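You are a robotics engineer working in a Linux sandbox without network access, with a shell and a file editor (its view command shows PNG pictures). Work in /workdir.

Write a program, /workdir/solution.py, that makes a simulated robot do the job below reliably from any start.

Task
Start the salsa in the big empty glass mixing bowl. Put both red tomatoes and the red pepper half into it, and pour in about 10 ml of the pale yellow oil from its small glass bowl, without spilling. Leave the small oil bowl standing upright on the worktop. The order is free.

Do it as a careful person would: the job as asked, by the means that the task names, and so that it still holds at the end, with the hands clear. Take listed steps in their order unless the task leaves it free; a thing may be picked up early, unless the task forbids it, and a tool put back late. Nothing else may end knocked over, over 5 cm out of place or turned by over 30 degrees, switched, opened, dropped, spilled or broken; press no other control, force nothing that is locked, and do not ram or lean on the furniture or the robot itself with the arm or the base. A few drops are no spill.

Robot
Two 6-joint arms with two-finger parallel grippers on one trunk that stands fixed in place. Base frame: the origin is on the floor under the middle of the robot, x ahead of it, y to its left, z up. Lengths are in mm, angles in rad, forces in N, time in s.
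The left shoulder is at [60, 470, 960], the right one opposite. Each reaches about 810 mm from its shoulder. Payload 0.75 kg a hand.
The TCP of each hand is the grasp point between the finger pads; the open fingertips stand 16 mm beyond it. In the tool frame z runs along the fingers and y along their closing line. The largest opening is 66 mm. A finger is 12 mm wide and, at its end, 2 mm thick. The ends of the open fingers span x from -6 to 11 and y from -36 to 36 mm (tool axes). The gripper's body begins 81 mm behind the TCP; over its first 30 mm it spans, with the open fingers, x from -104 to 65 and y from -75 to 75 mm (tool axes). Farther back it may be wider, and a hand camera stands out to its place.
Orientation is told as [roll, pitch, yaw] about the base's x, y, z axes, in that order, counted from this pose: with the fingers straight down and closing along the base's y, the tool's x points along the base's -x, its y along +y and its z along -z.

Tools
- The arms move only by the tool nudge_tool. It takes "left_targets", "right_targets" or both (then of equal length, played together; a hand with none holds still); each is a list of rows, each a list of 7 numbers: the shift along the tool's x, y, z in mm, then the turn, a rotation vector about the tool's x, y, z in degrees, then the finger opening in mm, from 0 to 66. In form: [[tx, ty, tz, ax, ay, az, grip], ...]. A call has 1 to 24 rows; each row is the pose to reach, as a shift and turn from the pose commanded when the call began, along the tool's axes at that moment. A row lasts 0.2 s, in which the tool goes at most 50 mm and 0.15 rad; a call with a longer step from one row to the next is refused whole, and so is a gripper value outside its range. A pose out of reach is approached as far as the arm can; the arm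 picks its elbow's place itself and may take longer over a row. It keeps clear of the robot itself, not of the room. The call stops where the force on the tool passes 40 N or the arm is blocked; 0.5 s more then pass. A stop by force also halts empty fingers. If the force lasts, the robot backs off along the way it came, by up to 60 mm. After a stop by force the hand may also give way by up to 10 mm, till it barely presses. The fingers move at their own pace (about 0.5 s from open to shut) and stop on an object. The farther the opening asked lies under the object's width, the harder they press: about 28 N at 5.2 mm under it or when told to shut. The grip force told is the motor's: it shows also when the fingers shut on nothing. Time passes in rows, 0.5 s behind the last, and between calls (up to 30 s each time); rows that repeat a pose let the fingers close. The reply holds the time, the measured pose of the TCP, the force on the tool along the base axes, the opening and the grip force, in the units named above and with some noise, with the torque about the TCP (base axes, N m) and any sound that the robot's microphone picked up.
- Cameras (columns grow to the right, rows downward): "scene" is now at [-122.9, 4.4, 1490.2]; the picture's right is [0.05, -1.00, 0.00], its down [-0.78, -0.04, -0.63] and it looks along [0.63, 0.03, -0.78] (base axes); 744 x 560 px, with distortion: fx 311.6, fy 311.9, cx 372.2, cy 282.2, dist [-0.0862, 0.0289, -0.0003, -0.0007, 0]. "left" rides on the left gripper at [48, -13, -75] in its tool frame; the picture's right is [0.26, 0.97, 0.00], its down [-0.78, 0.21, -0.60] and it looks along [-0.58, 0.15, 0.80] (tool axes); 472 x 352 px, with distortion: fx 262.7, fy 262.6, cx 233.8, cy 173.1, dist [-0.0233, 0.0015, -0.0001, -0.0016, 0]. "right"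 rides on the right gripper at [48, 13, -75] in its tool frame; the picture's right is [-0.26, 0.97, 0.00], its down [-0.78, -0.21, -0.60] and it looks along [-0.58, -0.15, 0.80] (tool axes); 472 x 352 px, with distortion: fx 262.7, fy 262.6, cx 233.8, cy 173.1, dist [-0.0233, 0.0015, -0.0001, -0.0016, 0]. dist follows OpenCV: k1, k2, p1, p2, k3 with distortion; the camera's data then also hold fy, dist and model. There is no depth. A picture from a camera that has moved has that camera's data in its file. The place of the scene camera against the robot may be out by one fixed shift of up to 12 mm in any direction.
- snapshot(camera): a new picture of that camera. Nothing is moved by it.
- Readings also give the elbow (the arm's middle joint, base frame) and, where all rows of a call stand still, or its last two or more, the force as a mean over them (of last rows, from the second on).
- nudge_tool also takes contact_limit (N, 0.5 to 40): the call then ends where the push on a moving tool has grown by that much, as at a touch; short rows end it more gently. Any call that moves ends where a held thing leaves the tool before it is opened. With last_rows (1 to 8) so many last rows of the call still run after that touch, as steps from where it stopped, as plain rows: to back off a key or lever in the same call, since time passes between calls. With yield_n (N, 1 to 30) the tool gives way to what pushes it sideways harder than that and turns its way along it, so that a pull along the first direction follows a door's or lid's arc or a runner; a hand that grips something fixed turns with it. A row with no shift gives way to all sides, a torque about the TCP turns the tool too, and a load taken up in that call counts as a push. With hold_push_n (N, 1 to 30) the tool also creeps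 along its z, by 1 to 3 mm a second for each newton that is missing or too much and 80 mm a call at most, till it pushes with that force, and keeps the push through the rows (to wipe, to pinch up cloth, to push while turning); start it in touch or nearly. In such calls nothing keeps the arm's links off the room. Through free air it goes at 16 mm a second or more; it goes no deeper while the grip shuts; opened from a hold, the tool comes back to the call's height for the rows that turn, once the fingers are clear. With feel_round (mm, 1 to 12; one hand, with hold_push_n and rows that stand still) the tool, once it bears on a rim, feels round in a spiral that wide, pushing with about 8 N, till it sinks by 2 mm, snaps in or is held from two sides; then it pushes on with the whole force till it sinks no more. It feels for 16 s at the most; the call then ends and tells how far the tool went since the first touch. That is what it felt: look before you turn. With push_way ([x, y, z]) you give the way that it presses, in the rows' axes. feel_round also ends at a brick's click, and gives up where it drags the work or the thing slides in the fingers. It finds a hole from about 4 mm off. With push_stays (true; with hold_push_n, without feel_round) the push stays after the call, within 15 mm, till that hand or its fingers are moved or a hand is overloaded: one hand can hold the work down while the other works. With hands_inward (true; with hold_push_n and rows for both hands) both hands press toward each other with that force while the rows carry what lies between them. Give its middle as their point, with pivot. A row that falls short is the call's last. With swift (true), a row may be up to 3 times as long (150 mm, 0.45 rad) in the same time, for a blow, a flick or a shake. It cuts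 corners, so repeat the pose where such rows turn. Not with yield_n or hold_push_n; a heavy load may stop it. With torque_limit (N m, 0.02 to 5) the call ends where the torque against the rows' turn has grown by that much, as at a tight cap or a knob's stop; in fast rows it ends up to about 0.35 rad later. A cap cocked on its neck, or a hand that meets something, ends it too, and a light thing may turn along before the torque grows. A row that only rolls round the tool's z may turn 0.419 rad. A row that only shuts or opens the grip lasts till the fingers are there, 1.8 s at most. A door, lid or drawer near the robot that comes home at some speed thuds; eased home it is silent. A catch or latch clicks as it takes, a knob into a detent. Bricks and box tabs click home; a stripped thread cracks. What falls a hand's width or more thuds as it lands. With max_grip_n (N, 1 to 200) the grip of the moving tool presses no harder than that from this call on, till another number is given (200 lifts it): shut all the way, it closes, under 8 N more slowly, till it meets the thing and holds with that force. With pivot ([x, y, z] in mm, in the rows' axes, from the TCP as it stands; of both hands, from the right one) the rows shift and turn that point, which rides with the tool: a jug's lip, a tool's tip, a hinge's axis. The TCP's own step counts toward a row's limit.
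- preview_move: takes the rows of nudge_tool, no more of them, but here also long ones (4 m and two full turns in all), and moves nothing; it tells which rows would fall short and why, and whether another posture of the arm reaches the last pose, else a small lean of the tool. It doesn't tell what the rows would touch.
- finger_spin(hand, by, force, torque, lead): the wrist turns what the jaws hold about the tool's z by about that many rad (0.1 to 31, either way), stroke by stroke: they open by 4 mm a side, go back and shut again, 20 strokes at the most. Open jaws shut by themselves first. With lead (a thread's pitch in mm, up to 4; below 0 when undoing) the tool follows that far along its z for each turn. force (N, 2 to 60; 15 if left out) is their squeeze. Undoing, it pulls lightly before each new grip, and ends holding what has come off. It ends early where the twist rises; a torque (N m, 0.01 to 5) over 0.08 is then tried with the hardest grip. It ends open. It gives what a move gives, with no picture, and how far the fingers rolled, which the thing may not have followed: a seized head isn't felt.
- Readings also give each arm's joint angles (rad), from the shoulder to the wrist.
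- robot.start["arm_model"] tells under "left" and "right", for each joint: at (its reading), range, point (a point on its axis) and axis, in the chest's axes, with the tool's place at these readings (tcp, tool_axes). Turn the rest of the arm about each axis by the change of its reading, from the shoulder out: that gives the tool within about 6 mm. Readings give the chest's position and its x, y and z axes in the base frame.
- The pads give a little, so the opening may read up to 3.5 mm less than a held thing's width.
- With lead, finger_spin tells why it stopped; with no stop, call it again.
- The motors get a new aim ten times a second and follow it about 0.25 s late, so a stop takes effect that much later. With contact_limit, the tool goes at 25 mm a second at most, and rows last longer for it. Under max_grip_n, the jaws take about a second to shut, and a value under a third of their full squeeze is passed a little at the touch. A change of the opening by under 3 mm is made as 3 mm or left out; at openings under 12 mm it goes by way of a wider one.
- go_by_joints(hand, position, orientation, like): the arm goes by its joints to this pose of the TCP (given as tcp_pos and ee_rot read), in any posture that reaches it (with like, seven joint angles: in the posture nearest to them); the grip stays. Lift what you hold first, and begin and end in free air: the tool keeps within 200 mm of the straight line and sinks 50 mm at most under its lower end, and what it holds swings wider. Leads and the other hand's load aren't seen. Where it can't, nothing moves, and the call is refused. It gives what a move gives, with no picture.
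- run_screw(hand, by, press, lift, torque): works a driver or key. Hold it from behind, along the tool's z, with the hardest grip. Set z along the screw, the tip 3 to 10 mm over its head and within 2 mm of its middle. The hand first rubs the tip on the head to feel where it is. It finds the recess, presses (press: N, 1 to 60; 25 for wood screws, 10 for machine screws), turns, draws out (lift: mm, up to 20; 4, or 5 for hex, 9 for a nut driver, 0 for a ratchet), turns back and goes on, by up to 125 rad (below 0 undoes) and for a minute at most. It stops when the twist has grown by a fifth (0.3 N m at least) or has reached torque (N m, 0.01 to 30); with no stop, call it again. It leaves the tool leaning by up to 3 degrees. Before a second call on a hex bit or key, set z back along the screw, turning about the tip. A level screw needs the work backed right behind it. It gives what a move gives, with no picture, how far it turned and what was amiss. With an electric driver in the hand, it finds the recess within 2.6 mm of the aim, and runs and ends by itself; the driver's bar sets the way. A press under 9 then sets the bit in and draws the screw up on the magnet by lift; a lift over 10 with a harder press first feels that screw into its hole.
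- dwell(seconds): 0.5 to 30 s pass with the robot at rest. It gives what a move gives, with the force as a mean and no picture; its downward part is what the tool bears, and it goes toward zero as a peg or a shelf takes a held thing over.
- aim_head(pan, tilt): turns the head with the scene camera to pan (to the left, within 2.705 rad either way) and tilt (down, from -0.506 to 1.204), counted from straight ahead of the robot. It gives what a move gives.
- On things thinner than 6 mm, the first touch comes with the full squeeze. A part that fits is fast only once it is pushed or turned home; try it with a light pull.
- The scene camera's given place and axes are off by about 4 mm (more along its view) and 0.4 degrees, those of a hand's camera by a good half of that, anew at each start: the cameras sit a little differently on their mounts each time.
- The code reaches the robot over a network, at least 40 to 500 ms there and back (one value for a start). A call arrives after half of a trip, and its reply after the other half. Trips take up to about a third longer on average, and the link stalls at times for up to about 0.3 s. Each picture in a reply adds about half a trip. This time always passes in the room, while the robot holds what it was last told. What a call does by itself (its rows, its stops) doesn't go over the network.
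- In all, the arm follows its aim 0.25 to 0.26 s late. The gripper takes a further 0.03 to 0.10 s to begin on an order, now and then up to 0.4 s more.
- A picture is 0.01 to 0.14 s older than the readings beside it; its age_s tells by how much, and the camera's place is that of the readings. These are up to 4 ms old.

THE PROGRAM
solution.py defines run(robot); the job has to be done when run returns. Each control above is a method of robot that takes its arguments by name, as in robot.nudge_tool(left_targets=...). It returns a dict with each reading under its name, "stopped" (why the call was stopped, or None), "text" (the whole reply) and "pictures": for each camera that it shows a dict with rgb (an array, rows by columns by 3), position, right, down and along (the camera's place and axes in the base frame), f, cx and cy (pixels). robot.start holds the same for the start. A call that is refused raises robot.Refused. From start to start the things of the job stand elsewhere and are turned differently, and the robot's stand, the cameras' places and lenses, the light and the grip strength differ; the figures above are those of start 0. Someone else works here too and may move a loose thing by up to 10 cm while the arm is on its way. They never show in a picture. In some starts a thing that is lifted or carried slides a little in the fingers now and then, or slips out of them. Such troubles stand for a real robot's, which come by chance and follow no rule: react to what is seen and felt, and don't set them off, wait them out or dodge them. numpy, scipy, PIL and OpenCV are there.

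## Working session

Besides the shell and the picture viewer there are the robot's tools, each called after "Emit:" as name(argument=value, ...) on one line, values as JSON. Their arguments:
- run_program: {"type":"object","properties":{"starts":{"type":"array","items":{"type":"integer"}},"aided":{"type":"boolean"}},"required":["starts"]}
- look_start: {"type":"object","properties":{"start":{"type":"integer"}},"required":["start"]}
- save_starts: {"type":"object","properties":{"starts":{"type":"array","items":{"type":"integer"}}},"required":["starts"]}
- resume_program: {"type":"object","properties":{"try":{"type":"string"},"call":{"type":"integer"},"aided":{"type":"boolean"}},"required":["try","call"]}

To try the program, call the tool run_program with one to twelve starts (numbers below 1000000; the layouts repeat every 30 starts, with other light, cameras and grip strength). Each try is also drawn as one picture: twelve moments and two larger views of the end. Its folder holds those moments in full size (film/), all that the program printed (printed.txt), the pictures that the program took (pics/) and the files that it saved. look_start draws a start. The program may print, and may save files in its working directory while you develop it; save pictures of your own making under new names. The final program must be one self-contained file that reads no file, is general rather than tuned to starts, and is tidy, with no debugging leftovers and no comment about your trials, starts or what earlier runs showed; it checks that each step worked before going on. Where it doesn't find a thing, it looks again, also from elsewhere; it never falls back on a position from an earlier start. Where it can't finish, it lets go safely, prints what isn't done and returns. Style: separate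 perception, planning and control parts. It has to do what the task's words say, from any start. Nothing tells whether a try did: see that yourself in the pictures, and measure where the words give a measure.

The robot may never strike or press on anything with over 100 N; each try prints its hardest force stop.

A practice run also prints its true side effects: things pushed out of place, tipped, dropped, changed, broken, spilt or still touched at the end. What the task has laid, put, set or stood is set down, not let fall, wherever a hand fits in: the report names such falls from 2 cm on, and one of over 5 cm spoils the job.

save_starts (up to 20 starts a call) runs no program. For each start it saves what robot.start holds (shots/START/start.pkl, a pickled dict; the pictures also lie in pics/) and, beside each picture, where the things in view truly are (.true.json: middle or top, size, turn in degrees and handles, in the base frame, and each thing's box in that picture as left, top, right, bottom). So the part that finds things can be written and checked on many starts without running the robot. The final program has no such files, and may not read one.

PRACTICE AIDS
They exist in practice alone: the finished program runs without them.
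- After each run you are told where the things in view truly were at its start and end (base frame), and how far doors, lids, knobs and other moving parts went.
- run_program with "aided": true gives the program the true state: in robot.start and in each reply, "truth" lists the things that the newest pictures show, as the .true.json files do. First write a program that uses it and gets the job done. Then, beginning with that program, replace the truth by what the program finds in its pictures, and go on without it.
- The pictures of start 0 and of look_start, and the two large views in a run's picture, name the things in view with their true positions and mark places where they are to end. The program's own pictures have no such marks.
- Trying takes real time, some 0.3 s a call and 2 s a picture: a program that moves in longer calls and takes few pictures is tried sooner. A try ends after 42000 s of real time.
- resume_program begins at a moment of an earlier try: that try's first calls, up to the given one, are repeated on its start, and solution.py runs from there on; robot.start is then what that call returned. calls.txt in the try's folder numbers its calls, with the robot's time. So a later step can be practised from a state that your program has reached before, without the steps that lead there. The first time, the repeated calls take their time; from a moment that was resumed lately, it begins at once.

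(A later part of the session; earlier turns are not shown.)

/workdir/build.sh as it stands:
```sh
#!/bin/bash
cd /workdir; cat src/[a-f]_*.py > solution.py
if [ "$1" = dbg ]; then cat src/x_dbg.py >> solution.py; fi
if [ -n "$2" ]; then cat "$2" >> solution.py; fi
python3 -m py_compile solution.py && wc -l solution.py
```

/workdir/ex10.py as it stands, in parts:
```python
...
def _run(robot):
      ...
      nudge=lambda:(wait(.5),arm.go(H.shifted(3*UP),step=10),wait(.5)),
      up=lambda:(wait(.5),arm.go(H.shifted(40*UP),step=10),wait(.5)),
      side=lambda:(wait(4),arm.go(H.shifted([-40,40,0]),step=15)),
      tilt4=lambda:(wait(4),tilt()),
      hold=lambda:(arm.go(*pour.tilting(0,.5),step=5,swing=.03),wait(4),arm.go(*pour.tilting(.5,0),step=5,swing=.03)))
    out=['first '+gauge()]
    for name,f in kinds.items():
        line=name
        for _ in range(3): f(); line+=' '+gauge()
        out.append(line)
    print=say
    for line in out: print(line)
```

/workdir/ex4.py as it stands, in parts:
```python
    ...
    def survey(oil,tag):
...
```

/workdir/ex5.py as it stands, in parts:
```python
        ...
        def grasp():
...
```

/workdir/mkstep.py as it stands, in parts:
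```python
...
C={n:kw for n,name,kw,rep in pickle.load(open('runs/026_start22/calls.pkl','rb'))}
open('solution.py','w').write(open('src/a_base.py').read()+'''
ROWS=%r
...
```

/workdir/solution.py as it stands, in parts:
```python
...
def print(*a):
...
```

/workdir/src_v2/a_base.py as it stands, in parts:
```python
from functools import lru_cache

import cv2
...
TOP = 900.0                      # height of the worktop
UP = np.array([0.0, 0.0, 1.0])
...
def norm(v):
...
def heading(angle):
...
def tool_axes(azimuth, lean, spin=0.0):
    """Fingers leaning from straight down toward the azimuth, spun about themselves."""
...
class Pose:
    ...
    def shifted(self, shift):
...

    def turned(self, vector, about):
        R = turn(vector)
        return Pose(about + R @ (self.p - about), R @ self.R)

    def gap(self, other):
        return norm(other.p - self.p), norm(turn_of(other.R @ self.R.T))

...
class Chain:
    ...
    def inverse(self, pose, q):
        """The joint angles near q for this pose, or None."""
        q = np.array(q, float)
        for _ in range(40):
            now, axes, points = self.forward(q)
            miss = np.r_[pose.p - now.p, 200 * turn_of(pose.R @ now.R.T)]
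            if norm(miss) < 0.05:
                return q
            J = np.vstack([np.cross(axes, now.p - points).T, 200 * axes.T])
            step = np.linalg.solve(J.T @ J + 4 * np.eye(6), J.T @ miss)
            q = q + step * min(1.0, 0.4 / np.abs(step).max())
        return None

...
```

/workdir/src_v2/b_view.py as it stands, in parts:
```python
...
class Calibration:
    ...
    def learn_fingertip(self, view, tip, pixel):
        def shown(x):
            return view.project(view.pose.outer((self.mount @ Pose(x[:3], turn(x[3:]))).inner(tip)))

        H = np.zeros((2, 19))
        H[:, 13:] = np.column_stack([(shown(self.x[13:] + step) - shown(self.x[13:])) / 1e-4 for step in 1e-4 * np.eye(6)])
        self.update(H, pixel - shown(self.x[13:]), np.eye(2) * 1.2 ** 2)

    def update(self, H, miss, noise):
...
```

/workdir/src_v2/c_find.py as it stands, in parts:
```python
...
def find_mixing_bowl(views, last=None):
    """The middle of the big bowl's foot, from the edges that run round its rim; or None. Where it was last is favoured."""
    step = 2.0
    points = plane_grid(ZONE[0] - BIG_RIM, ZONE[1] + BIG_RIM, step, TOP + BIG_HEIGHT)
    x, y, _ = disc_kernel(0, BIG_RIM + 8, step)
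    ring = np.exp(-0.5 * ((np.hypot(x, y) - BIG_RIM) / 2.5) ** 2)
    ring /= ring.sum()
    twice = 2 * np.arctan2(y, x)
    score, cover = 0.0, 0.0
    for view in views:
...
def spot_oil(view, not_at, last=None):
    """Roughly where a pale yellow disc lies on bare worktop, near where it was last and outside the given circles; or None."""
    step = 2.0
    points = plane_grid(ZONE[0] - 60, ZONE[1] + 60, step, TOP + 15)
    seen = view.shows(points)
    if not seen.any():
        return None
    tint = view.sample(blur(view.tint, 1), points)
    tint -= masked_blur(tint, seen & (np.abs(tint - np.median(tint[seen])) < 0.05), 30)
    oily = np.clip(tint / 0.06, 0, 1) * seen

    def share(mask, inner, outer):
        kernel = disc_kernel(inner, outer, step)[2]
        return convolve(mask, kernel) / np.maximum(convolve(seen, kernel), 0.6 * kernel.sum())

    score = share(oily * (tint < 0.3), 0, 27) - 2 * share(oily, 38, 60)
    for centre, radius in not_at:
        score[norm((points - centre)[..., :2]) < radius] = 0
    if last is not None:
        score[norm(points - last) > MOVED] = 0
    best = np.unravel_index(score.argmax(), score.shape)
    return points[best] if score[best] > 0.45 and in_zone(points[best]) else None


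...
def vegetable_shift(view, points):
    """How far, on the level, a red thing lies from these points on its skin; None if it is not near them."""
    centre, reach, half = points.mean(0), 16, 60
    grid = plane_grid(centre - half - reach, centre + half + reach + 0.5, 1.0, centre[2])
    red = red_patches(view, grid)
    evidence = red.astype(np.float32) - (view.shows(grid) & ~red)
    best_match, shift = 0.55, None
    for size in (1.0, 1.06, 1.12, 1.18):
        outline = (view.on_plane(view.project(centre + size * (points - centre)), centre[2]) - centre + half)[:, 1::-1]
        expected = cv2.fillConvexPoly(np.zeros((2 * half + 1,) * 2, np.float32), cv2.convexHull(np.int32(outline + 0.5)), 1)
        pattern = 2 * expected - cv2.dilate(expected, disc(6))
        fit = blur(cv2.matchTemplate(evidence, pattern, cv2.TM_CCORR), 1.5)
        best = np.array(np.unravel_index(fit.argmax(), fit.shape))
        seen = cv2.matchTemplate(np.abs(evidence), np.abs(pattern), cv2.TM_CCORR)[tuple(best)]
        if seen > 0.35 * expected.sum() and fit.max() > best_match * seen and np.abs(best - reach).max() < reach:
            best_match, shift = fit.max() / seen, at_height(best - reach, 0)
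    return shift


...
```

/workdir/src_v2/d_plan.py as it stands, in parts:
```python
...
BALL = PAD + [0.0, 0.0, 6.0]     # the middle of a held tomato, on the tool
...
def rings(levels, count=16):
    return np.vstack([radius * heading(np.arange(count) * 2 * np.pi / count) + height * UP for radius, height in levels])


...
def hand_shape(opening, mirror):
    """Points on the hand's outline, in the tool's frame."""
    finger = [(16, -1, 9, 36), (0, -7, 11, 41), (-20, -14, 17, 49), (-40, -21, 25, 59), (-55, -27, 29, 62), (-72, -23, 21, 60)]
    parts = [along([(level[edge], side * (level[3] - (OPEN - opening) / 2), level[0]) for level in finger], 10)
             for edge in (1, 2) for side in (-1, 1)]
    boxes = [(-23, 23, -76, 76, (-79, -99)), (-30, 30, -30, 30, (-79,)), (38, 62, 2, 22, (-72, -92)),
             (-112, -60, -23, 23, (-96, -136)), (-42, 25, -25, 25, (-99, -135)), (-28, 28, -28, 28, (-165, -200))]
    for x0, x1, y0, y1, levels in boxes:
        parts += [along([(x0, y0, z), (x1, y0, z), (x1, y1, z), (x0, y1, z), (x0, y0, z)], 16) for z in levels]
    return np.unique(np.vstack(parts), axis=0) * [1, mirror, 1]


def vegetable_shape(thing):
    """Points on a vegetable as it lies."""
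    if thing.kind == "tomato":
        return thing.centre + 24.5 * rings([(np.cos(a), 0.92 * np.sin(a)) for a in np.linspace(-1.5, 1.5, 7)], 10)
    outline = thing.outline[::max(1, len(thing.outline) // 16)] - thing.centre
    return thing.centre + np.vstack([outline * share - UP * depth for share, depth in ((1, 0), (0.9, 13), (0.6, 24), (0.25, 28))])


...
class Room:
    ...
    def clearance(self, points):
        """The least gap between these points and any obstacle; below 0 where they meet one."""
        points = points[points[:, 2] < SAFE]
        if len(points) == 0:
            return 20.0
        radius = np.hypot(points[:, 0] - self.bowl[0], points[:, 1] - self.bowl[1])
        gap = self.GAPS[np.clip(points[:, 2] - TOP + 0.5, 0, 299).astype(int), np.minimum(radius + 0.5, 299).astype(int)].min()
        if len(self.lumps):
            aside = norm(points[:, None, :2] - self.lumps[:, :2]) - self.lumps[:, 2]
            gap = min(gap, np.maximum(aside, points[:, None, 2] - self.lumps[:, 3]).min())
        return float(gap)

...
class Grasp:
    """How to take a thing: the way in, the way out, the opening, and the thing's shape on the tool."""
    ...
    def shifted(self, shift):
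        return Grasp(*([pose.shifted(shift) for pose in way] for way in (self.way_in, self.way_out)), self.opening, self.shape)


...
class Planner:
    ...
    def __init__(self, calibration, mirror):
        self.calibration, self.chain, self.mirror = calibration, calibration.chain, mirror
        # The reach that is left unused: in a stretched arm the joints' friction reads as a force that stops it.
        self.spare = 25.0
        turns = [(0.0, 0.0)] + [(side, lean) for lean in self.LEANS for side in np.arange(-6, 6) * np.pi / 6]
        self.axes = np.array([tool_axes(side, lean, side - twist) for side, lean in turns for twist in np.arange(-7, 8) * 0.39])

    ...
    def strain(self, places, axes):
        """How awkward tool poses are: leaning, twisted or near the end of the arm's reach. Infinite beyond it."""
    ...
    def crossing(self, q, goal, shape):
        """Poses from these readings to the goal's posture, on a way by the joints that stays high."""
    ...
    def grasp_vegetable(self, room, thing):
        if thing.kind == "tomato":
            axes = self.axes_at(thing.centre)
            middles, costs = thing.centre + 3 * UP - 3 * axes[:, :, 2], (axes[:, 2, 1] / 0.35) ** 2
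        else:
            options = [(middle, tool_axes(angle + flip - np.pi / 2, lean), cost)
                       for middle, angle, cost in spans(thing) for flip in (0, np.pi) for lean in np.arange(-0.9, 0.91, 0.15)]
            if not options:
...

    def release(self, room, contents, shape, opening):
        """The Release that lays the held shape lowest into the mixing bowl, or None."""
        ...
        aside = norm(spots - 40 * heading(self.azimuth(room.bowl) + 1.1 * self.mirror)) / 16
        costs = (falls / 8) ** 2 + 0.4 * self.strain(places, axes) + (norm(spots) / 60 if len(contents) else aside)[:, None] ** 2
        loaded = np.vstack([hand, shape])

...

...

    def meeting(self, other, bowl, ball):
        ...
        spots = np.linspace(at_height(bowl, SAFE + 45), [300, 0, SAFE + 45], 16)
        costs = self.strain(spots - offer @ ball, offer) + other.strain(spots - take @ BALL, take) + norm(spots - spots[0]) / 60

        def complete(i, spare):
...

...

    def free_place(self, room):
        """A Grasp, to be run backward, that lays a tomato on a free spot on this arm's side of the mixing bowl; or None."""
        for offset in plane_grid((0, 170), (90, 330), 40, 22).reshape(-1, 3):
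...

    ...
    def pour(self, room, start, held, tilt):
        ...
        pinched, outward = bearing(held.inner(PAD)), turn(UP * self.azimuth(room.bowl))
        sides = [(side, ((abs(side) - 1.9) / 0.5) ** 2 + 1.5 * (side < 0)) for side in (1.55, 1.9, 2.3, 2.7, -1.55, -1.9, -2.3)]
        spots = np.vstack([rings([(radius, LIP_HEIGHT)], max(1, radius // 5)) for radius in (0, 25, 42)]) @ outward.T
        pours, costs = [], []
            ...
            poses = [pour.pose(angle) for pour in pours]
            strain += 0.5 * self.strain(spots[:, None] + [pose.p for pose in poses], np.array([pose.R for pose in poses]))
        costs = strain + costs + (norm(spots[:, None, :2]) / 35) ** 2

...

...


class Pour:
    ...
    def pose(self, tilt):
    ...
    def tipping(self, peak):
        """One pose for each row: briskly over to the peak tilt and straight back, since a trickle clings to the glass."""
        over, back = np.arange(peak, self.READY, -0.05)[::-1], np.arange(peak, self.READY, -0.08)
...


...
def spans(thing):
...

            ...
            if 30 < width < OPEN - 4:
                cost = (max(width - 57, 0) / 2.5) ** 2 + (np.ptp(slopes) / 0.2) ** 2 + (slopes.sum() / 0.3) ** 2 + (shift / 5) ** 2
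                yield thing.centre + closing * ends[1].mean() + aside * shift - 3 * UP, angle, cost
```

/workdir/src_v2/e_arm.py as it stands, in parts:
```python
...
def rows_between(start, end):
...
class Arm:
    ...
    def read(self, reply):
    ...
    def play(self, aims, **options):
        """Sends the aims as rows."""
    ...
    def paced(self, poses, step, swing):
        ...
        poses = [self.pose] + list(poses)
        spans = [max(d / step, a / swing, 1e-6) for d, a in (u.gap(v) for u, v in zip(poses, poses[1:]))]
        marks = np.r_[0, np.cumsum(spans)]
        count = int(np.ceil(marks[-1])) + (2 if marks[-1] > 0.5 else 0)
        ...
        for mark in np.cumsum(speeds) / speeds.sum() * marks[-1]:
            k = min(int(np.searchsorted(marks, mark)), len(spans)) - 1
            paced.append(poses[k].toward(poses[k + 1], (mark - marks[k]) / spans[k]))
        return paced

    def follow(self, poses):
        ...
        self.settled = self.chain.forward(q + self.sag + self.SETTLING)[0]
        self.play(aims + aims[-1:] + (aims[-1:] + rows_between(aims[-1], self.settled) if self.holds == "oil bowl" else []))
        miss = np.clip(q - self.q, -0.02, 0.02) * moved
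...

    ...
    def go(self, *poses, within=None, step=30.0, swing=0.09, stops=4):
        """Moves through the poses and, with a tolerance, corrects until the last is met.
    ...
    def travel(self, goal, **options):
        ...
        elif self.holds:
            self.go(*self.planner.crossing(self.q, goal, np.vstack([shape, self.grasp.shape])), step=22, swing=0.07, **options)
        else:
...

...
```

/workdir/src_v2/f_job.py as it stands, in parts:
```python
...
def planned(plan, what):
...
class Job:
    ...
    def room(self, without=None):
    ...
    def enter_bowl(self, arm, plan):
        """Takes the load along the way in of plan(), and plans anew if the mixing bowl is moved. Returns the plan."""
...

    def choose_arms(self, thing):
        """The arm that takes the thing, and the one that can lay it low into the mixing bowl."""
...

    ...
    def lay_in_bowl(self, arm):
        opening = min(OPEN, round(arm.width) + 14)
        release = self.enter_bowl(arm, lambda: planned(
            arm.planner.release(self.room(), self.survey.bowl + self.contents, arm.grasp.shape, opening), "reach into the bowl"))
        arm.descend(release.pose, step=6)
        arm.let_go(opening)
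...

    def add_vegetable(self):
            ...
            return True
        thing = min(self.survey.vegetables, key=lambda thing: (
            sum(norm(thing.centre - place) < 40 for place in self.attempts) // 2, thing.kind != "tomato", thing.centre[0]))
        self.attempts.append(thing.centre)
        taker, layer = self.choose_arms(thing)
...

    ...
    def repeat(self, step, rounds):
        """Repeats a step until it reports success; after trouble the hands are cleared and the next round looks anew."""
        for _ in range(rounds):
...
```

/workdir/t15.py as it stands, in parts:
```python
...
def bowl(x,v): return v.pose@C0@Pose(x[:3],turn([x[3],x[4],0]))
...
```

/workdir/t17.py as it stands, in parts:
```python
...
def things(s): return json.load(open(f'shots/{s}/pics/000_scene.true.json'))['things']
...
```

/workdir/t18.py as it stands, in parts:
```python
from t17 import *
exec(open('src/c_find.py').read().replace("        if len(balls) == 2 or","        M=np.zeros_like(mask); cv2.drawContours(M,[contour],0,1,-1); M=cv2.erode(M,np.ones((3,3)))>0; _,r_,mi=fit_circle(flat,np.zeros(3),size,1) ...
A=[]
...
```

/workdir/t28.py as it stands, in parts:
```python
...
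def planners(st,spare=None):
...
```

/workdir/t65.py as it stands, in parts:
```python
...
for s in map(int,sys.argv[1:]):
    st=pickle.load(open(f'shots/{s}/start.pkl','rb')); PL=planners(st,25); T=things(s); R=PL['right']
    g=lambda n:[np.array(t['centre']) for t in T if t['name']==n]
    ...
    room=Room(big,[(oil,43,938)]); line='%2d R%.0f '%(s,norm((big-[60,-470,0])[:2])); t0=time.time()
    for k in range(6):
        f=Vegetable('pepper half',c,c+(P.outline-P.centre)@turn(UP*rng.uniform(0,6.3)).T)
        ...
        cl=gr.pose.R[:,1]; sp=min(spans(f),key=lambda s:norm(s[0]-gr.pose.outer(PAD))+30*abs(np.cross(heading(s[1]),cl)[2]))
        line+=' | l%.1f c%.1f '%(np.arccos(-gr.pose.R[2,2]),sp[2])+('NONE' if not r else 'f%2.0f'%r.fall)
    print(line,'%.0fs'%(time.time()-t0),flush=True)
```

```bash
cd /workdir; python3 - <<'E'
def sub(f,*pairs):
    s=open('src/'+f).read()
    for a,b in pairs:
        assert s.count(a)==1,(f,a)
        s=s.replace(a,b)
    open('src/'+f,'w').write(s)
sub('a_base.py',("from functools import lru_cache\n",'''"""Starts a salsa: about 10 ml of oil, two tomatoes and a red pepper half go into the glass mixing bowl.

Perception maps the worktop from the head, finds each hand's true pose in that map, and finds the things.
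Planning searches for grasps, pours and releases that an arm can reach and that keep clear of the room.
Control carries them out step by step, checks each step, and after trouble clears the hands and looks anew.
"""

from functools import lru_cache
'''))
sub('b_view.py',("""        H[:, 13:] = np.column_stack([(shown(self.x[13:] + step) - shown(self.x[13:])) / 1e-4 for step in 1e-4 * np.eye(6)])
        self.update(H, pixel - shown(self.x[13:]), np.eye(2) * 1.2 ** 2)""",
"""        H[:, 13:] = np.column_stack([(shown(self.x[13:] + step) - expected) / 1e-4 for step in 1e-4 * np.eye(6)])
        self.update(H, pixel - expected, np.eye(2) * 1.2 ** 2)"""),
("        H = np.zeros((2, 19))\n","        H, expected = np.zeros((2, 19)), shown(self.x[13:])\n"))
sub('c_find.py',('''"""The middle of the big bowl's foot, from the edges that run round its rim; or None. Where it was last is favoured."""''',
'''"""The middle of the big bowl's foot, from the edges round its rim; or None. Where it was last is favoured."""'''),
('''"""Roughly where a pale yellow disc lies on bare worktop, near where it was last and outside the given circles; or None."""''',
'''"""Roughly where a pale yellow disc lies, near where it was last and outside the given circles; or None."""'''),
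("""        expected = cv2.fillConvexPoly(np.zeros((2 * half + 1,) * 2, np.float32), cv2.convexHull(np.int32(outline + 0.5)), 1)
""","""        expected = np.zeros((2 * half + 1,) * 2, np.float32)
        cv2.fillConvexPoly(expected, cv2.convexHull(np.int32(outline + 0.5)), 1)
"""))
sub('d_plan.py',
("    return np.vstack([radius * heading(np.arange(count) * 2 * np.pi / count) + height * UP for radius, height in levels])",
"    circle = heading(np.arange(count) * 2 * np.pi / count)\n    return np.vstack([radius * circle + height * UP for radius, height in levels])"),
("    finger = [(16, -1, 9, 36), (0, -7, 11, 41), (-20, -14, 17, 49), (-40, -21, 25, 59), (-55, -27, 29, 62), (-72, -23, 21, 60)]",
"    # A finger's sections: z, the least and the greatest x, and the outer y when open.\n    finger = [(16, -1, 9, 36), (0, -7, 11, 41), (-20, -14, 17, 49),\n              (-40, -21, 25, 59), (-55, -27, 29, 62), (-72, -23, 21, 60)]"),
("    return thing.centre + np.vstack([outline * share - UP * depth for share, depth in ((1, 0), (0.9, 13), (0.6, 24), (0.25, 28))])",
"    sections = (1, 0), (0.9, 13), (0.6, 24), (0.25, 28)\n    return thing.centre + np.vstack([outline * share - UP * depth for share, depth in sections])"),
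("        gap = self.GAPS[np.clip(points[:, 2] - TOP + 0.5, 0, 299).astype(int), np.minimum(radius + 0.5, 299).astype(int)].min()",
"        rows, columns = np.clip([points[:, 2] - TOP + 0.5, radius + 0.5], 0, 299).astype(int)\n        gap = self.GAPS[rows, columns].min()"),
("        return Grasp(*([pose.shifted(shift) for pose in way] for way in (self.way_in, self.way_out)), self.opening, self.shape)",
"        way_in, way_out = ([pose.shifted(shift) for pose in way] for way in (self.way_in, self.way_out))\n        return Grasp(way_in, way_out, self.opening, self.shape)"),
("        self.axes = np.array([tool_axes(side, lean, side - twist) for side, lean in turns for twist in np.arange(-7, 8) * 0.39])",
"        twists = np.arange(-7, 8) * 0.39\n        self.axes = np.array([tool_axes(side, lean, side - twist) for side, lean in turns for twist in twists])"),
("""            options = [(middle, tool_axes(angle + flip - np.pi / 2, lean), cost)
                       for middle, angle, cost in spans(thing) for flip in (0, np.pi) for lean in np.arange(-0.9, 0.91, 0.15)]""",
"""            options = [(middle, tool_axes(angle + flip - np.pi / 2, lean), cost) for middle, angle, cost in spans(thing)
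                       for flip in (0, np.pi) for lean in np.arange(-0.9, 0.91, 0.15)]"""),
("        costs = (falls / 8) ** 2 + 0.4 * self.strain(places, axes) + (norm(spots) / 60 if len(contents) else aside)[:, None] ** 2",
"        off_place = norm(spots) / 60 if len(contents) else aside\n        costs = (falls / 8) ** 2 + 0.4 * self.strain(places, axes) + off_place[:, None] ** 2"),
("        costs = self.strain(spots - offer @ ball, offer) + other.strain(spots - take @ BALL, take) + norm(spots - spots[0]) / 60",
"        costs = self.strain(spots - offer @ ball, offer) + other.strain(spots - take @ BALL, take)\n        costs += norm(spots - spots[0]) / 60"),
('''"""A Grasp, to be run backward, that lays a tomato on a free spot on this arm's side of the mixing bowl; or None."""''',
'''"""A Grasp, to be run backward, that lays a tomato on a free spot on this arm's side; or None."""'''),
("        sides = [(side, ((abs(side) - 1.9) / 0.5) ** 2 + 1.5 * (side < 0)) for side in (1.55, 1.9, 2.3, 2.7, -1.55, -1.9, -2.3)]",
"        sides = [(side, ((abs(side) - 1.9) / 0.5) ** 2 + 1.5 * (side < 0))\n                 for side in (1.55, 1.9, 2.3, 2.7, -1.55, -1.9, -2.3)]"),
("            strain += 0.5 * self.strain(spots[:, None] + [pose.p for pose in poses], np.array([pose.R for pose in poses]))",
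"            places, axes = np.array([pose.p for pose in poses]), np.array([pose.R for pose in poses])\n            strain += 0.5 * self.strain(spots[:, None] + places, axes)"),
('''"""One pose for each row: briskly over to the peak tilt and straight back, since a trickle clings to the glass."""''',
'''"""One pose for each row: briskly to the peak tilt and straight back, since a trickle clings to the glass."""'''),
("                cost = (max(width - 57, 0) / 2.5) ** 2 + (np.ptp(slopes) / 0.2) ** 2 + (slopes.sum() / 0.3) ** 2 + (shift / 5) ** 2",
"                tightness, taper, skew = max(width - 57, 0) / 2.5, np.ptp(slopes) / 0.2, slopes.sum() / 0.3\n                cost = tightness ** 2 + taper ** 2 + skew ** 2 + (shift / 5) ** 2"))
sub('e_arm.py',
("""        self.play(aims + aims[-1:] + (aims[-1:] + rows_between(aims[-1], self.settled) if self.holds == "oil bowl" else []))""",
"""        settling = aims[-1:] + rows_between(aims[-1], self.settled) if self.holds == "oil bowl" else []
        self.play(aims + aims[-1:] + settling)"""),
("            self.go(*self.planner.crossing(self.q, goal, np.vstack([shape, self.grasp.shape])), step=22, swing=0.07, **options)",
"            loaded = np.vstack([shape, self.grasp.shape])\n            self.go(*self.planner.crossing(self.q, goal, loaded), step=22, swing=0.07, **options)"),
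("        spans = [max(d / step","        legs = [max(d / step"),("np.cumsum(spans)]","np.cumsum(legs)]"),("len(spans)) - 1","len(legs)) - 1"),("/ spans[k]))","/ legs[k]))"))
sub('f_job.py',
("""        release = self.enter_bowl(arm, lambda: planned(
            arm.planner.release(self.room(), self.survey.bowl + self.contents, arm.grasp.shape, opening), "reach into the bowl"))""",
"""        release = self.enter_bowl(arm, lambda: planned(
            arm.planner.release(self.room(), self.survey.bowl + self.contents, arm.grasp.shape, opening),
            "reach into the bowl"))"""),
("""        thing = min(self.survey.vegetables, key=lambda thing: (
            sum(norm(thing.centre - place) < 40 for place in self.attempts) // 2, thing.kind != "tomato", thing.centre[0]))
""","""        thing = min(self.survey.vegetables, key=self.turn_in_line)
"""),
("""    def choose_arms(self, thing):""",'''    def turn_in_line(self, thing):
        """Tomatoes go first and near things before far ones; what has failed twice waits for the others."""
        failures = sum(norm(thing.centre - place) < 40 for place in self.attempts)
        return failures // 2, thing.kind != "tomato", thing.centre[0]

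    def choose_arms(self, thing):'''),
('''"""Repeats a step until it reports success; after trouble the hands are cleared and the next round looks anew."""''',
'''"""Repeats a step until it reports success. After trouble the hands are cleared, and it looks anew."""'''))
E
awk 'length>120{print FILENAME":"FNR}' src/[a-f]_*.py; ./build.sh; python3 - <<'E'
import ast,re,builtins
src=open('/workdir/solution.py').read(); t=ast.parse(src)
names=[n.name for n in ast.walk(t) if isinstance(n,(ast.FunctionDef,ast.ClassDef))]+[x.id for n in t.body if isinstance(n,ast.Assign) for y in n.targets for x in ast.walk(y) if isinstance(x,ast.Name)]
print('unused',[n for n in set(names) if len(re.findall(r'\b'+n+r'\b',src))<2 and not n.startswith('__')])
attrs=set(re.findall(r'self\.(\w+)',src)); print('attr once',[a for a in attrs if len(re.findall(r'\b'+a+r'\b',src))<2])
E
python3 t65.py 3; sed -n '/def look_into_bowl/,/def choose_arms/p;/def lay_in_bowl/,$p' solution.py
```

```text
1614 solution.py
unused ['turned']
attr once []
 3 R676  | l0.0 c2.8 f38 | l0.0 c2.8 f37 | l0.0 c3.2 f36 | l0.0 c2.8 f30 | l0.0 c2.5 f25 | l0.0 c2.7 f35 2s
    def look_into_bowl(self):
        """Counts what has newly come into the mixing bowl, and notes where its contents lie."""
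        arm, other = self.nearest_first(self.survey.bowl)
        other.park()
        area, self.contents = bowl_contents(self.look_at(arm, self.survey.bowl + 29 * UP), self.survey.bowl)
        self.put_in += area > self.red_area + 500
        self.red_area = max(self.red_area, area)

    def turn_in_line(self, thing):
        """Tomatoes go first and near things before far ones; what has failed twice waits for the others."""
        failures = sum(norm(thing.centre - place) < 40 for place in self.attempts)
        return failures // 2, thing.kind != "tomato", thing.centre[0]

    def choose_arms(self, thing):
    def lay_in_bowl(self, arm):
        opening = min(OPEN, round(arm.width) + 14)
        release = self.enter_bowl(arm, lambda: planned(
            arm.planner.release(self.room(), self.survey.bowl + self.contents, arm.grasp.shape, opening),
            "reach into the bowl"))
        arm.descend(release.pose, step=6)
        arm.let_go(opening)
        arm.withdraw()

    def add_vegetable(self):
        """One round of looking and moving a vegetable. Tells whether none is left outside the bowl."""
        if self.attempts:
            self.look_into_bowl()
        if not self.search(lambda: self.survey.vegetables or self.put_in >= 3) or not self.survey.vegetables:
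            return True
        thing = min(self.survey.vegetables, key=self.turn_in_line)
        self.attempts.append(thing.centre)
        taker, layer = self.choose_arms(thing)
        self.take_vegetable(taker, thing)
        if layer is not taker:
            self.hand_over(taker, layer)
        self.lay_in_bowl(layer)
        return False

    # ------------------------------------------------------------ the whole

    def clear_hands(self):
        """Sets down whatever is held, takes both hands out of the way and looks again."""
        for arm in sorted(self.arms, key=lambda arm: arm.holds is not None):
            for _ in range(4):
                try:
                    if arm.holds:
                        self.put_down(arm)
                    arm.park()
                    break
                except (Trouble, self.robot.Refused):
                    arm.way_back = [arm.pose, arm.planner.raised(arm.pose, hand_shape(OPEN, arm.mirror))]
        if self.survey:
            self.survey.update()

    def repeat(self, step, rounds):
        """Repeats a step until it reports success. After trouble the hands are cleared, and it looks anew."""
        for _ in range(rounds):
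            try:
                if step():
                    return True
            except (Trouble, self.robot.Refused) as trouble:
                print(f"Trying again: {trouble}.")
                self.clear_hands()
            if any(arm.holds for arm in self.arms):
                break
        return False

    def left_to_do(self):
        left = [f"the {arm.holds} could not be set down" for arm in self.arms if arm.holds]
        left += [f"a {thing.kind} lies outside the bowl" for thing in self.survey.vegetables]
        if self.put_in + len(self.survey.vegetables) < 3:
            left.append(f"only {self.put_in} of the three vegetables were seen to go in")
        if not self.oil_standing:
            left.append("the oil bowl was not seen standing again, so the oil that went in is not known")
        elif abs(self.oil_poured() - OIL_WANTED) > 3:
            left.append(f"{self.oil_poured():.0f} ml of oil went in instead of {OIL_WANTED:.0f}")
        return left


def run(robot):
    job = Job(robot)
    if not job.repeat(job.get_bearings, 2):
        print("Not done: the mixing bowl was not found.")
        return
    job.repeat(job.pour_oil, 7)
    job.repeat(job.add_vegetable, 10)
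    job.clear_hands()
    left = job.left_to_do()
    print("Not done: " + "; ".join(left) + "." if left else f"Done, with {job.oil_poured():.1f} ml of oil.")
```

```bash
cd /workdir; python3 - <<'E'
s=open('src/a_base.py').read()
a=s.index("    def turned(self, vector, about):"); b=s.index("    def gap(self, other):")
open('src/a_base.py','w').write(s[:a]+s[b:])
s=open('t65.py').read()
s=s.replace("range(6)","range(40)").replace("planners(st,25)","planners(st,float(os.environ['SP']))").replace("line+=' | l%.1f c%.1f '%(np.arccos(-gr.pose.R[2,2]),sp[2])+","line+=' '+").replace("'f%2.0f'%r.fall","'%2.0f'%r.fall")
open('t66.py','w').write(s)
E
(SP=25 python3 t66.py 3 7 25 > v/a.txt & SP=34 python3 t66.py 3 7 25 >v/b.txt; wait); cat v/a.txt v/b.txt
```

```text
 3 R676  38 37 36 30 25 35 32 28 37 29 40 31 31 38 30 37 23 29 21 34 32 34 29 25 34 31 35 37 31 35 28 35 39 33 31 25 32 35 21 37 10s
 7 R649  34 24 19 23 19 25 24 24 14 21 26 28 32  8 31 30 17 11 28  6 23 31 26 29 31 10 29 30  8 29 23 24 25 30 11  8 32 30 11 28 13s
25 R640  11  7 26  2 19 26 26  8 25 28 27  8 22 27 25  7 23 21 23  6 28 11 26 22 24 16 30 27  7 28 30 25 29 14 29 11 27  2 24 10 14s
 3 R676  41 37 38 39 25 37 34 33 37 31 42 39 35 38 31 37 28 37 29 35 33 34 38 25 39 32 35 38 36 38 29 37 39 36 31 25 38 38 28 37 10s
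 7 R649  34 24 20 34 19 28 24 24 14 24 26 34 32  8 35 30 26 17 30 11 31 31 28 32 34 10 29 30  8 29 25 25 25 30 11  8 32 34 11 32 12s
25 R640  11  7 26  2 19 26 27  8 32 28 27  8 22 27 25  7 28 26 23 11 28 13 34 22 24 22 30 35 10 29 30 26 32 18 35 11 33  2 26 10 12s
```

```bash
cd /workdir; ./build.sh; cp solution.py final_a.py; md5sum solution.py
```

```text
1610 solution.py
a7de426a46fdbb8d9f9d626b80b8ea5c  solution.py
```

Emit:
run_program(starts=[86,87,88,89,90,91,92,93,94,95,96,97])

```text
start 86: the program ran to its end; ended at 257 s after 129 calls; force stops 0; side effects: none; picture: runs/082_start86/film.png
truly, at the start (base frame, mm): tomato middle [452.0, 254.0, 923.0]; glass mixing bowl middle [494.0, -7.0, 949.0], turned 102.0 degrees; tomato middle [552.0, 197.0, 921.0]; red pepper half middle [451.0, -300.0, 916.0], turned -23.0 degrees; oil bowl middle [614.0, -215.0, 919.0], turned 103.0 degrees; speckled worktop top [840.0, 0.0, 900.0], turned -90.0 degrees; teaspoon middle [560.0, 700.0, 907.0], turned -82.0 degrees
truly, at the end (base frame, mm): tomato middle [490.0, -48.0, 928.0]; glass mixing bowl middle [494.0, -7.0, 949.0], turned 102.0 degrees; tomato middle [535.0, -25.0, 930.0]; red pepper half middle [464.0, -5.0, 921.0], turned -12.0 degrees; oil bowl middle [614.0, -216.0, 919.0], turned 97.0 degrees; speckled worktop top [840.0, 0.0, 900.0], turned -90.0 degrees; teaspoon middle [560.0, 700.0, 907.0], turned -82.0 degrees
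truly, parts that move: left middle cupboard door turns from 0 (shut) to 108 (open) degrees: 0 at the start, 0 to 0 on the way, 0 at the end
Done, with 10.8 ml of oil.

start 87: the program ran to its end; ended at 257 s after 128 calls; force stops 0; side effects: none; picture: runs/082_start87/film.png
truly, at the start (base frame, mm): tomato middle [470.0, 243.0, 923.0]; glass mixing bowl middle [413.0, -58.0, 949.0], turned -80.0 degrees; tomato middle [547.0, 240.0, 921.0]; red pepper half middle [347.0, -274.0, 916.0], turned 126.0 degrees; oil bowl middle [481.0, -354.0, 919.0], turned -114.0 degrees; speckled worktop top [740.0, -50.0, 900.0], turned -90.0 degrees; teaspoon middle [460.0, 650.0, 907.0], turned -82.0 degrees; pastry brush middle [540.0, 670.0, 906.0], turned -75.0 degrees
truly, at the end (base frame, mm): tomato middle [408.0, -101.0, 929.0]; glass mixing bowl middle [413.0, -58.0, 949.0], turned -80.0 degrees; tomato middle [453.0, -79.0, 929.0]; red pepper half middle [416.0, -42.0, 920.0], turned 134.0 degrees; oil bowl middle [479.0, -354.0, 919.0], turned -115.0 degrees; speckled worktop top [740.0, -50.0, 900.0], turned -90.0 degrees; teaspoon middle [460.0, 650.0, 907.0], turned -82.0 degrees; pastry brush middle [540.0, 670.0, 906.0], turned -75.0 degrees
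truly, parts that move: right middle cupboard door turns from 0 (shut) to 108 (open) degrees: 0 at the start, 0 to 0 on the way, 0 at the end
Done, with 10.1 ml of oil.

start 88: the program ran to its end; ended at 248 s after 138 calls; force stops 0; side effects: none; picture: runs/082_start88/film.png
truly, at the start (base frame, mm): tomato middle [382.0, 246.0, 923.0]; glass mixing bowl middle [412.0, -38.0, 949.0], turned 28.0 degrees; tomato middle [477.0, 215.0, 921.0]; red pepper half middle [339.0, -320.0, 916.0], turned -88.0 degrees; oil bowl middle [481.0, -351.0, 919.0], turned 61.0 degrees; speckled worktop top [740.0, -50.0, 900.0], turned -90.0 degrees; teaspoon middle [460.0, 650.0, 907.0], turned -82.0 degrees; pastry brush middle [540.0, 670.0, 906.0], turned -75.0 degrees
truly, at the end (base frame, mm): tomato middle [407.0, -81.0, 929.0]; glass mixing bowl middle [412.0, -38.0, 949.0], turned 28.0 degrees; tomato middle [444.0, -46.0, 926.0]; red pepper half middle [394.0, -32.0, 920.0], turned -104.0 degrees; oil bowl middle [483.0, -354.0, 919.0], turned 65.0 degrees; speckled worktop top [740.0, -50.0, 900.0], turned -90.0 degrees; teaspoon middle [460.0, 650.0, 907.0], turned -82.0 degrees; pastry brush middle [540.0, 670.0, 906.0], turned -75.0 degrees
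truly, parts that move: left middle cupboard door turns from 0 (shut) to 108 (open) degrees: 0 at the start, 0 to 0 on the way, 0 at the end
Trying again: the pepper half is no longer where it was.
Done, with 9.2 ml of oil.

start 89: the program ran to its end; ended at 226 s after 127 calls; force stops 0; side effects: none; picture: runs/082_start89/film.png
truly, at the start (base frame, mm): tomato middle [346.0, 271.0, 923.0]; glass mixing bowl middle [332.0, 60.0, 949.0], turned -178.0 degrees; tomato middle [470.0, 217.0, 921.0]; red pepper half middle [346.0, -219.0, 916.0], turned -93.0 degrees; oil bowl middle [454.0, -116.0, 919.0], turned 81.0 degrees; speckled worktop top [690.0, 50.0, 900.0], turned -90.0 degrees; kitchen scale tare button middle [408.0, -731.0, 919.0], slid to -0.0 (shut 0.0, open 2.0); kitchen scale middle [490.0, -670.0, 909.0], turned -86.0 degrees; teaspoon middle [410.0, 750.0, 907.0], turned -82.0 degrees; pastry brush middle [490.0, 770.0, 906.0], turned -75.0 degrees
truly, at the end (base frame, mm): tomato middle [306.0, 31.0, 928.0]; glass mixing bowl middle [332.0, 60.0, 949.0], turned -178.0 degrees; tomato middle [330.0, 79.0, 926.0]; red pepper half middle [368.0, 46.0, 926.0], turned -145.0 degrees; oil bowl middle [457.0, -114.0, 919.0], turned 82.0 degrees; speckled worktop top [690.0, 50.0, 900.0], turned -90.0 degrees; kitchen scale tare button middle [408.0, -731.0, 919.0], slid to -0.0 (shut 0.0, open 2.0); kitchen scale middle [490.0, -670.0, 909.0], turned -86.0 degrees; teaspoon middle [410.0, 750.0, 907.0], turned -82.0 degrees; pastry brush middle [490.0, 770.0, 906.0], turned -75.0 degrees
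truly, parts that move: kitchen scale tare button slides from 0 (shut) to 2 (open) mm: -0 at the start, -0 to -0 on the way, -0 at the end; right middle cupboard door turns from 0 (shut) to 108 (open) degrees: 0 at the start, 0 to 0 on the way, 0 at the end
Done, with 8.5 ml of oil.

start 90: the program ran to its end; ended at 289 s after 160 calls; force stops 0; side effects: none; picture: runs/082_start90/film.png
truly, at the start (base frame, mm): tomato middle [459.0, 216.0, 923.0]; glass mixing bowl middle [402.0, 9.0, 949.0], turned -164.0 degrees; tomato middle [545.0, 285.0, 921.0]; red pepper half middle [361.0, -213.0, 916.0], turned -127.0 degrees; oil bowl middle [492.0, -301.0, 919.0], turned -16.0 degrees; speckled worktop top [740.0, 0.0, 900.0], turned -90.0 degrees; teaspoon middle [460.0, 700.0, 907.0], turned -82.0 degrees; kitchen scale tare button middle [458.0, -781.0, 919.0], slid to -0.0 (shut 0.0, open 2.0); pastry brush middle [540.0, 720.0, 906.0], turned -75.0 degrees; kitchen scale middle [540.0, -720.0, 909.0], turned -86.0 degrees
truly, at the end (base frame, mm): tomato middle [383.0, -23.0, 928.0]; glass mixing bowl middle [402.0, 9.0, 949.0], turned -164.0 degrees; tomato middle [438.0, 3.0, 926.0]; red pepper half middle [383.0, 34.0, 923.0], turned -95.0 degrees; oil bowl middle [498.0, -308.0, 919.0], turned -21.0 degrees; speckled worktop top [740.0, 0.0, 900.0], turned -90.0 degrees; teaspoon middle [460.0, 700.0, 907.0], turned -82.0 degrees; kitchen scale tare button middle [458.0, -781.0, 919.0], slid to -0.0 (shut 0.0, open 2.0); pastry brush middle [540.0, 720.0, 906.0], turned -75.0 degrees; kitchen scale middle [540.0, -720.0, 909.0], turned -86.0 degrees
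truly, parts that move: kitchen scale tare button slides from 0 (shut) to 2 (open) mm: -0 at the start, -0 to -0 on the way, -0 at the end; right middle cupboard door turns from 0 (shut) to 108 (open) degrees: 0 at the start, 0 to 0 on the way, 0 at the end
Done, with 10.6 ml of oil.

start 91: the program ran to its end; ended at 231 s after 127 calls; force stops 0; side effects: none; picture: runs/082_start91/film.png
truly, at the start (base frame, mm): tomato middle [349.0, 133.0, 923.0]; glass mixing bowl middle [377.0, -61.0, 949.0], turned 1.0 degrees; tomato middle [446.0, 254.0, 921.0]; red pepper half middle [274.0, -291.0, 916.0], turned -90.0 degrees; oil bowl middle [431.0, -250.0, 919.0], turned 101.0 degrees; speckled worktop top [690.0, -50.0, 900.0], turned -90.0 degrees; teaspoon middle [410.0, 650.0, 907.0], turned -82.0 degrees; pastry brush middle [490.0, 670.0, 906.0], turned -75.0 degrees; pepper bowl middle [637.0, -208.0, 937.0], turned -90.0 degrees; stock cube middle [629.0, -145.0, 923.0], turned -90.0 degrees
truly, at the end (base frame, mm): tomato middle [354.0, -94.0, 928.0]; glass mixing bowl middle [377.0, -61.0, 949.0], turned 1.0 degrees; tomato middle [412.0, -83.0, 928.0]; red pepper half middle [372.0, -33.0, 921.0], turned -172.0 degrees; oil bowl middle [430.0, -249.0, 919.0], turned 107.0 degrees; speckled worktop top [690.0, -50.0, 900.0], turned -90.0 degrees; teaspoon middle [410.0, 650.0, 907.0], turned -82.0 degrees; pastry brush middle [490.0, 670.0, 906.0], turned -75.0 degrees; kitchen scale middle [490.0, -770.0, 909.0], turned -86.0 degrees; kitchen scale tare button middle [408.0, -831.0, 919.0], slid to -0.0 (shut 0.0, open 2.0)
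truly, parts that move: kitchen scale tare button slides from 0 (shut) to 2 (open) mm: -0 at the start, -0 to -0 on the way, -0 at the end; right middle cupboard door turns from 0 (shut) to 108 (open) degrees: 0 at the start, 0 to 0 on the way, 0 at the end
Done, with 8.8 ml of oil.

start 92: the program ran to its end; ended at 223 s after 128 calls; force stops 0; side effects: none; picture: runs/082_start92/film.png
truly, at the start (base frame, mm): tomato middle [324.0, 172.0, 923.0]; glass mixing bowl middle [372.0, -21.0, 949.0], turned -5.0 degrees; tomato middle [476.0, 234.0, 921.0]; red pepper half middle [299.0, -269.0, 916.0], turned 173.0 degrees; oil bowl middle [421.0, -372.0, 919.0], turned -110.0 degrees; speckled worktop top [690.0, -50.0, 900.0], turned -90.0 degrees; teaspoon middle [410.0, 650.0, 907.0], turned -82.0 degrees; pastry brush middle [490.0, 670.0, 906.0], turned -75.0 degrees; pepper bowl middle [637.0, -208.0, 937.0], turned -90.0 degrees; stock cube middle [629.0, -144.0, 923.0], turned -90.0 degrees
truly, at the end (base frame, mm): tomato middle [348.0, -53.0, 928.0]; glass mixing bowl middle [372.0, -21.0, 949.0], turned -5.0 degrees; tomato middle [395.0, -34.0, 926.0]; red pepper half middle [369.0, 9.0, 921.0], turned 97.0 degrees; oil bowl middle [423.0, -372.0, 919.0], turned -109.0 degrees; speckled worktop top [690.0, -50.0, 900.0], turned -90.0 degrees; teaspoon middle [410.0, 650.0, 907.0], turned -82.0 degrees; pastry brush middle [490.0, 670.0, 906.0], turned -75.0 degrees; kitchen scale middle [490.0, -770.0, 909.0], turned -86.0 degrees; kitchen scale tare button middle [408.0, -831.0, 919.0], slid to -0.0 (shut 0.0, open 2.0)
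truly, parts that move: kitchen scale tare button slides from 0 (shut) to 2 (open) mm: -0 at the start, -0 to -0 on the way, -0 at the end; left middle cupboard door turns from 0 (shut) to 108 (open) degrees: 0 at the start, 0 to 0 on the way, 0 at the end; right middle cupboard door turns from 0 (shut) to 108 (open) degrees: 0 at the start, 0 to 0 on the way, 0 at the end
Done, with 10.7 ml of oil.

start 93: the program ran to its end; ended at 305 s after 167 calls; force stops 0; side effects: none; picture: runs/082_start93/film.png
truly, at the start (base frame, mm): tomato middle [614.0, 163.0, 923.0]; glass mixing bowl middle [576.0, -34.0, 949.0], turned 177.0 degrees; tomato middle [714.0, 257.0, 921.0]; red pepper half middle [527.0, -253.0, 916.0], turned -63.0 degrees; oil bowl middle [652.0, -276.0, 919.0], turned 51.0 degrees; speckled worktop top [890.0, 50.0, 900.0], turned -90.0 degrees
truly, at the end (base frame, mm): tomato middle [554.0, -3.0, 926.0]; glass mixing bowl middle [576.0, -34.0, 949.0], turned 177.0 degrees; tomato middle [605.0, -6.0, 931.0]; red pepper half middle [574.0, -64.0, 921.0], turned 55.0 degrees; oil bowl middle [656.0, -276.0, 919.0], turned 60.0 degrees; speckled worktop top [890.0, 50.0, 900.0], turned -90.0 degrees
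truly, parts that move: kitchen scale tare button slides from 0 (shut) to 2 (open) mm: -0 at the start, -0 to -0 on the way, -0 at the end; top pan unit pan drawer slides from 0 (shut) to 475 (open) mm: 0 at the start, 0 to 0 on the way, 0 at the end
Done, with 10.1 ml of oil.

start 94: the program ran to its end; ended at 254 s after 122 calls; force stops 0; side effects: none; picture: runs/082_start94/film.png
truly, at the start (base frame, mm): tomato middle [392.0, 236.0, 923.0]; glass mixing bowl middle [480.0, 0.0, 949.0], turned -90.0 degrees; tomato middle [542.0, 262.0, 921.0]; red pepper half middle [420.0, -161.0, 916.0], turned -75.0 degrees; oil bowl middle [476.0, -303.0, 919.0], turned 56.0 degrees; speckled worktop top [740.0, 0.0, 900.0], turned -90.0 degrees; kitchen scale middle [540.0, -720.0, 909.0], turned -86.0 degrees
truly, at the end (base frame, mm): tomato middle [477.0, -41.0, 929.0]; glass mixing bowl middle [479.0, 1.0, 949.0], turned -90.0 degrees; tomato middle [511.0, 4.0, 926.0]; red pepper half middle [468.0, 29.0, 921.0], turned 23.0 degrees; oil bowl middle [476.0, -304.0, 919.0], turned 50.0 degrees; speckled worktop top [740.0, 0.0, 900.0], turned -90.0 degrees; teaspoon middle [460.0, 700.0, 907.0], turned -82.0 degrees; pastry brush middle [540.0, 720.0, 906.0], turned -75.0 degrees; kitchen scale tare button middle [458.0, -781.0, 919.0], slid to -0.0 (shut 0.0, open 2.0); kitchen scale middle [540.0, -720.0, 909.0], turned -86.0 degrees
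truly, parts that move: kitchen scale tare button slides from 0 (shut) to 2 (open) mm: -0 at the start, -0 to -0 on the way, -0 at the end; left middle cupboard door turns from 0 (shut) to 108 (open) degrees: 0 at the start, 0 to 0 on the way, 0 at the end
Done, with 10.8 ml of oil.

start 95: the program ran to its end; ended at 215 s after 124 calls; force stops 0; side effects: none; picture: runs/082_start95/film.png
truly, at the start (base frame, mm): tomato middle [475.0, 325.0, 923.0]; glass mixing bowl middle [418.0, 0.0, 949.0], turned -152.0 degrees; tomato middle [525.0, 227.0, 921.0]; red pepper half middle [440.0, -326.0, 916.0], turned 50.0 degrees; oil bowl middle [486.0, -213.0, 919.0], turned -71.0 degrees; speckled worktop top [740.0, 0.0, 900.0], turned -90.0 degrees; teaspoon middle [460.0, 700.0, 907.0], turned -82.0 degrees; pastry brush middle [540.0, 720.0, 906.0], turned -75.0 degrees; kitchen scale tare button middle [458.0, -781.0, 919.0], slid to -0.0 (shut 0.0, open 2.0); kitchen scale middle [540.0, -720.0, 909.0], turned -86.0 degrees
truly, at the end (base frame, mm): tomato middle [415.0, -40.0, 928.0]; glass mixing bowl middle [418.0, 0.0, 949.0], turned -151.0 degrees; tomato middle [438.0, 15.0, 926.0]; red pepper half middle [388.0, 7.0, 921.0], turned 79.0 degrees; oil bowl middle [487.0, -212.0, 919.0], turned -63.0 degrees; speckled worktop top [740.0, 0.0, 900.0], turned -90.0 degrees; teaspoon middle [460.0, 700.0, 907.0], turned -82.0 degrees; pastry brush middle [540.0, 720.0, 906.0], turned -75.0 degrees; kitchen scale tare button middle [458.0, -781.0, 919.0], slid to -0.0 (shut 0.0, open 2.0); kitchen scale middle [540.0, -720.0, 909.0], turned -86.0 degrees
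truly, parts that move: kitchen scale tare button slides from 0 (shut) to 2 (open) mm: -0 at the start, -0 to -0 on the way, -0 at the end; top pan unit pan drawer slides from 0 (shut) to 475 (open) mm: 0 at the start, 0 to 0 on the way, 0 at the end
Done, with 9.2 ml of oil.

start 96: the program ran to its end; ended at 278 s after 138 calls; force stops 0; side effects: none; picture: runs/082_start96/film.png
truly, at the start (base frame, mm): tomato middle [297.0, 207.0, 923.0]; glass mixing bowl middle [430.0, -100.0, 949.0], turned -90.0 degrees; tomato middle [499.0, 140.0, 921.0]; red pepper half middle [283.0, -405.0, 916.0], turned -172.0 degrees; oil bowl middle [397.0, -274.0, 919.0], turned 21.0 degrees; speckled worktop top [690.0, -100.0, 900.0], turned -90.0 degrees; teaspoon middle [410.0, 600.0, 907.0], turned -82.0 degrees; pastry brush middle [490.0, 620.0, 906.0], turned -75.0 degrees; stock cube middle [629.0, -194.0, 923.0], turned -90.0 degrees; pepper bowl middle [637.0, -258.0, 937.0], turned -90.0 degrees
truly, at the end (base frame, mm): tomato middle [387.0, -99.0, 929.0]; glass mixing bowl middle [430.0, -100.0, 949.0], turned -90.0 degrees; tomato middle [423.0, -66.0, 930.0]; red pepper half middle [426.0, -132.0, 921.0], turned -58.0 degrees; oil bowl middle [399.0, -274.0, 919.0], turned 20.0 degrees; speckled worktop top [690.0, -100.0, 900.0], turned -90.0 degrees; teaspoon middle [410.0, 600.0, 907.0], turned -82.0 degrees; pastry brush middle [490.0, 620.0, 906.0], turned -75.0 degrees
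truly, parts that move: left middle cupboard door turns from 0 (shut) to 108 (open) degrees: 0 at the start, 0 to 0 on the way, 0 at the end
Done, with 10.7 ml of oil.

start 97: the program ran to its end; ended at 253 s after 144 calls; force stops 0; side effects: none; picture: runs/082_start97/film.png
truly, at the start (base frame, mm): tomato middle [452.0, 299.0, 923.0]; glass mixing bowl middle [392.0, 88.0, 949.0], turned -84.0 degrees; tomato middle [522.0, 306.0, 921.0]; red pepper half middle [426.0, -119.0, 916.0], turned 173.0 degrees; oil bowl middle [377.0, -296.0, 919.0], turned 84.0 degrees; speckled worktop top [690.0, 0.0, 900.0], turned -90.0 degrees; teaspoon middle [410.0, 700.0, 907.0], turned -82.0 degrees; pastry brush middle [490.0, 720.0, 906.0], turned -75.0 degrees; kitchen scale middle [490.0, -720.0, 909.0], turned -86.0 degrees; kitchen scale tare button middle [408.0, -781.0, 919.0], slid to -0.0 (shut 0.0, open 2.0)
truly, at the end (base frame, mm): tomato middle [394.0, 57.0, 928.0]; glass mixing bowl middle [392.0, 88.0, 949.0], turned -84.0 degrees; tomato middle [355.0, 89.0, 926.0]; red pepper half middle [400.0, 123.0, 921.0], turned 144.0 degrees; oil bowl middle [379.0, -298.0, 919.0], turned 77.0 degrees; speckled worktop top [690.0, 0.0, 900.0], turned -90.0 degrees; teaspoon middle [410.0, 700.0, 907.0], turned -82.0 degrees; pastry brush middle [490.0, 720.0, 906.0], turned -75.0 degrees; kitchen scale middle [490.0, -720.0, 909.0], turned -86.0 degrees; kitchen scale tare button middle [408.0, -781.0, 919.0], slid to -0.0 (shut 0.0, open 2.0)
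truly, parts that move: kitchen scale tare button slides from 0 (shut) to 2 (open) mm: -0 at the start, -0 to -0 on the way, -0 at the end
Trying again: the pepper half is no longer where it was.
Done, with 10.5 ml of oil.
```

```bash
cd /workdir; ls runs/082_start86 runs/082_start86/film; ls runs/082_start86/pics | tail -8; python3 -c "
import cv2; print(cv2.imread('runs/082_start86/film.png').shape)"
```

```text
runs/082_start86:
calls.txt
film
film.png
pics
printed.txt
solution.py

runs/082_start86/film:
00_0s.png
01_12s.png
02_34s.png
03_56s.png
04_86s.png
05_101s.png
06_127s.png
07_150s.png
08_178s.png
09_209s.png
10_249s.png
11_257s.png
145_right.json
145_right.png
146_scene.json
146_scene.png
148_scene.json
148_scene.png
149_scene.json
149_scene.png
(1000, 1280, 3)
```

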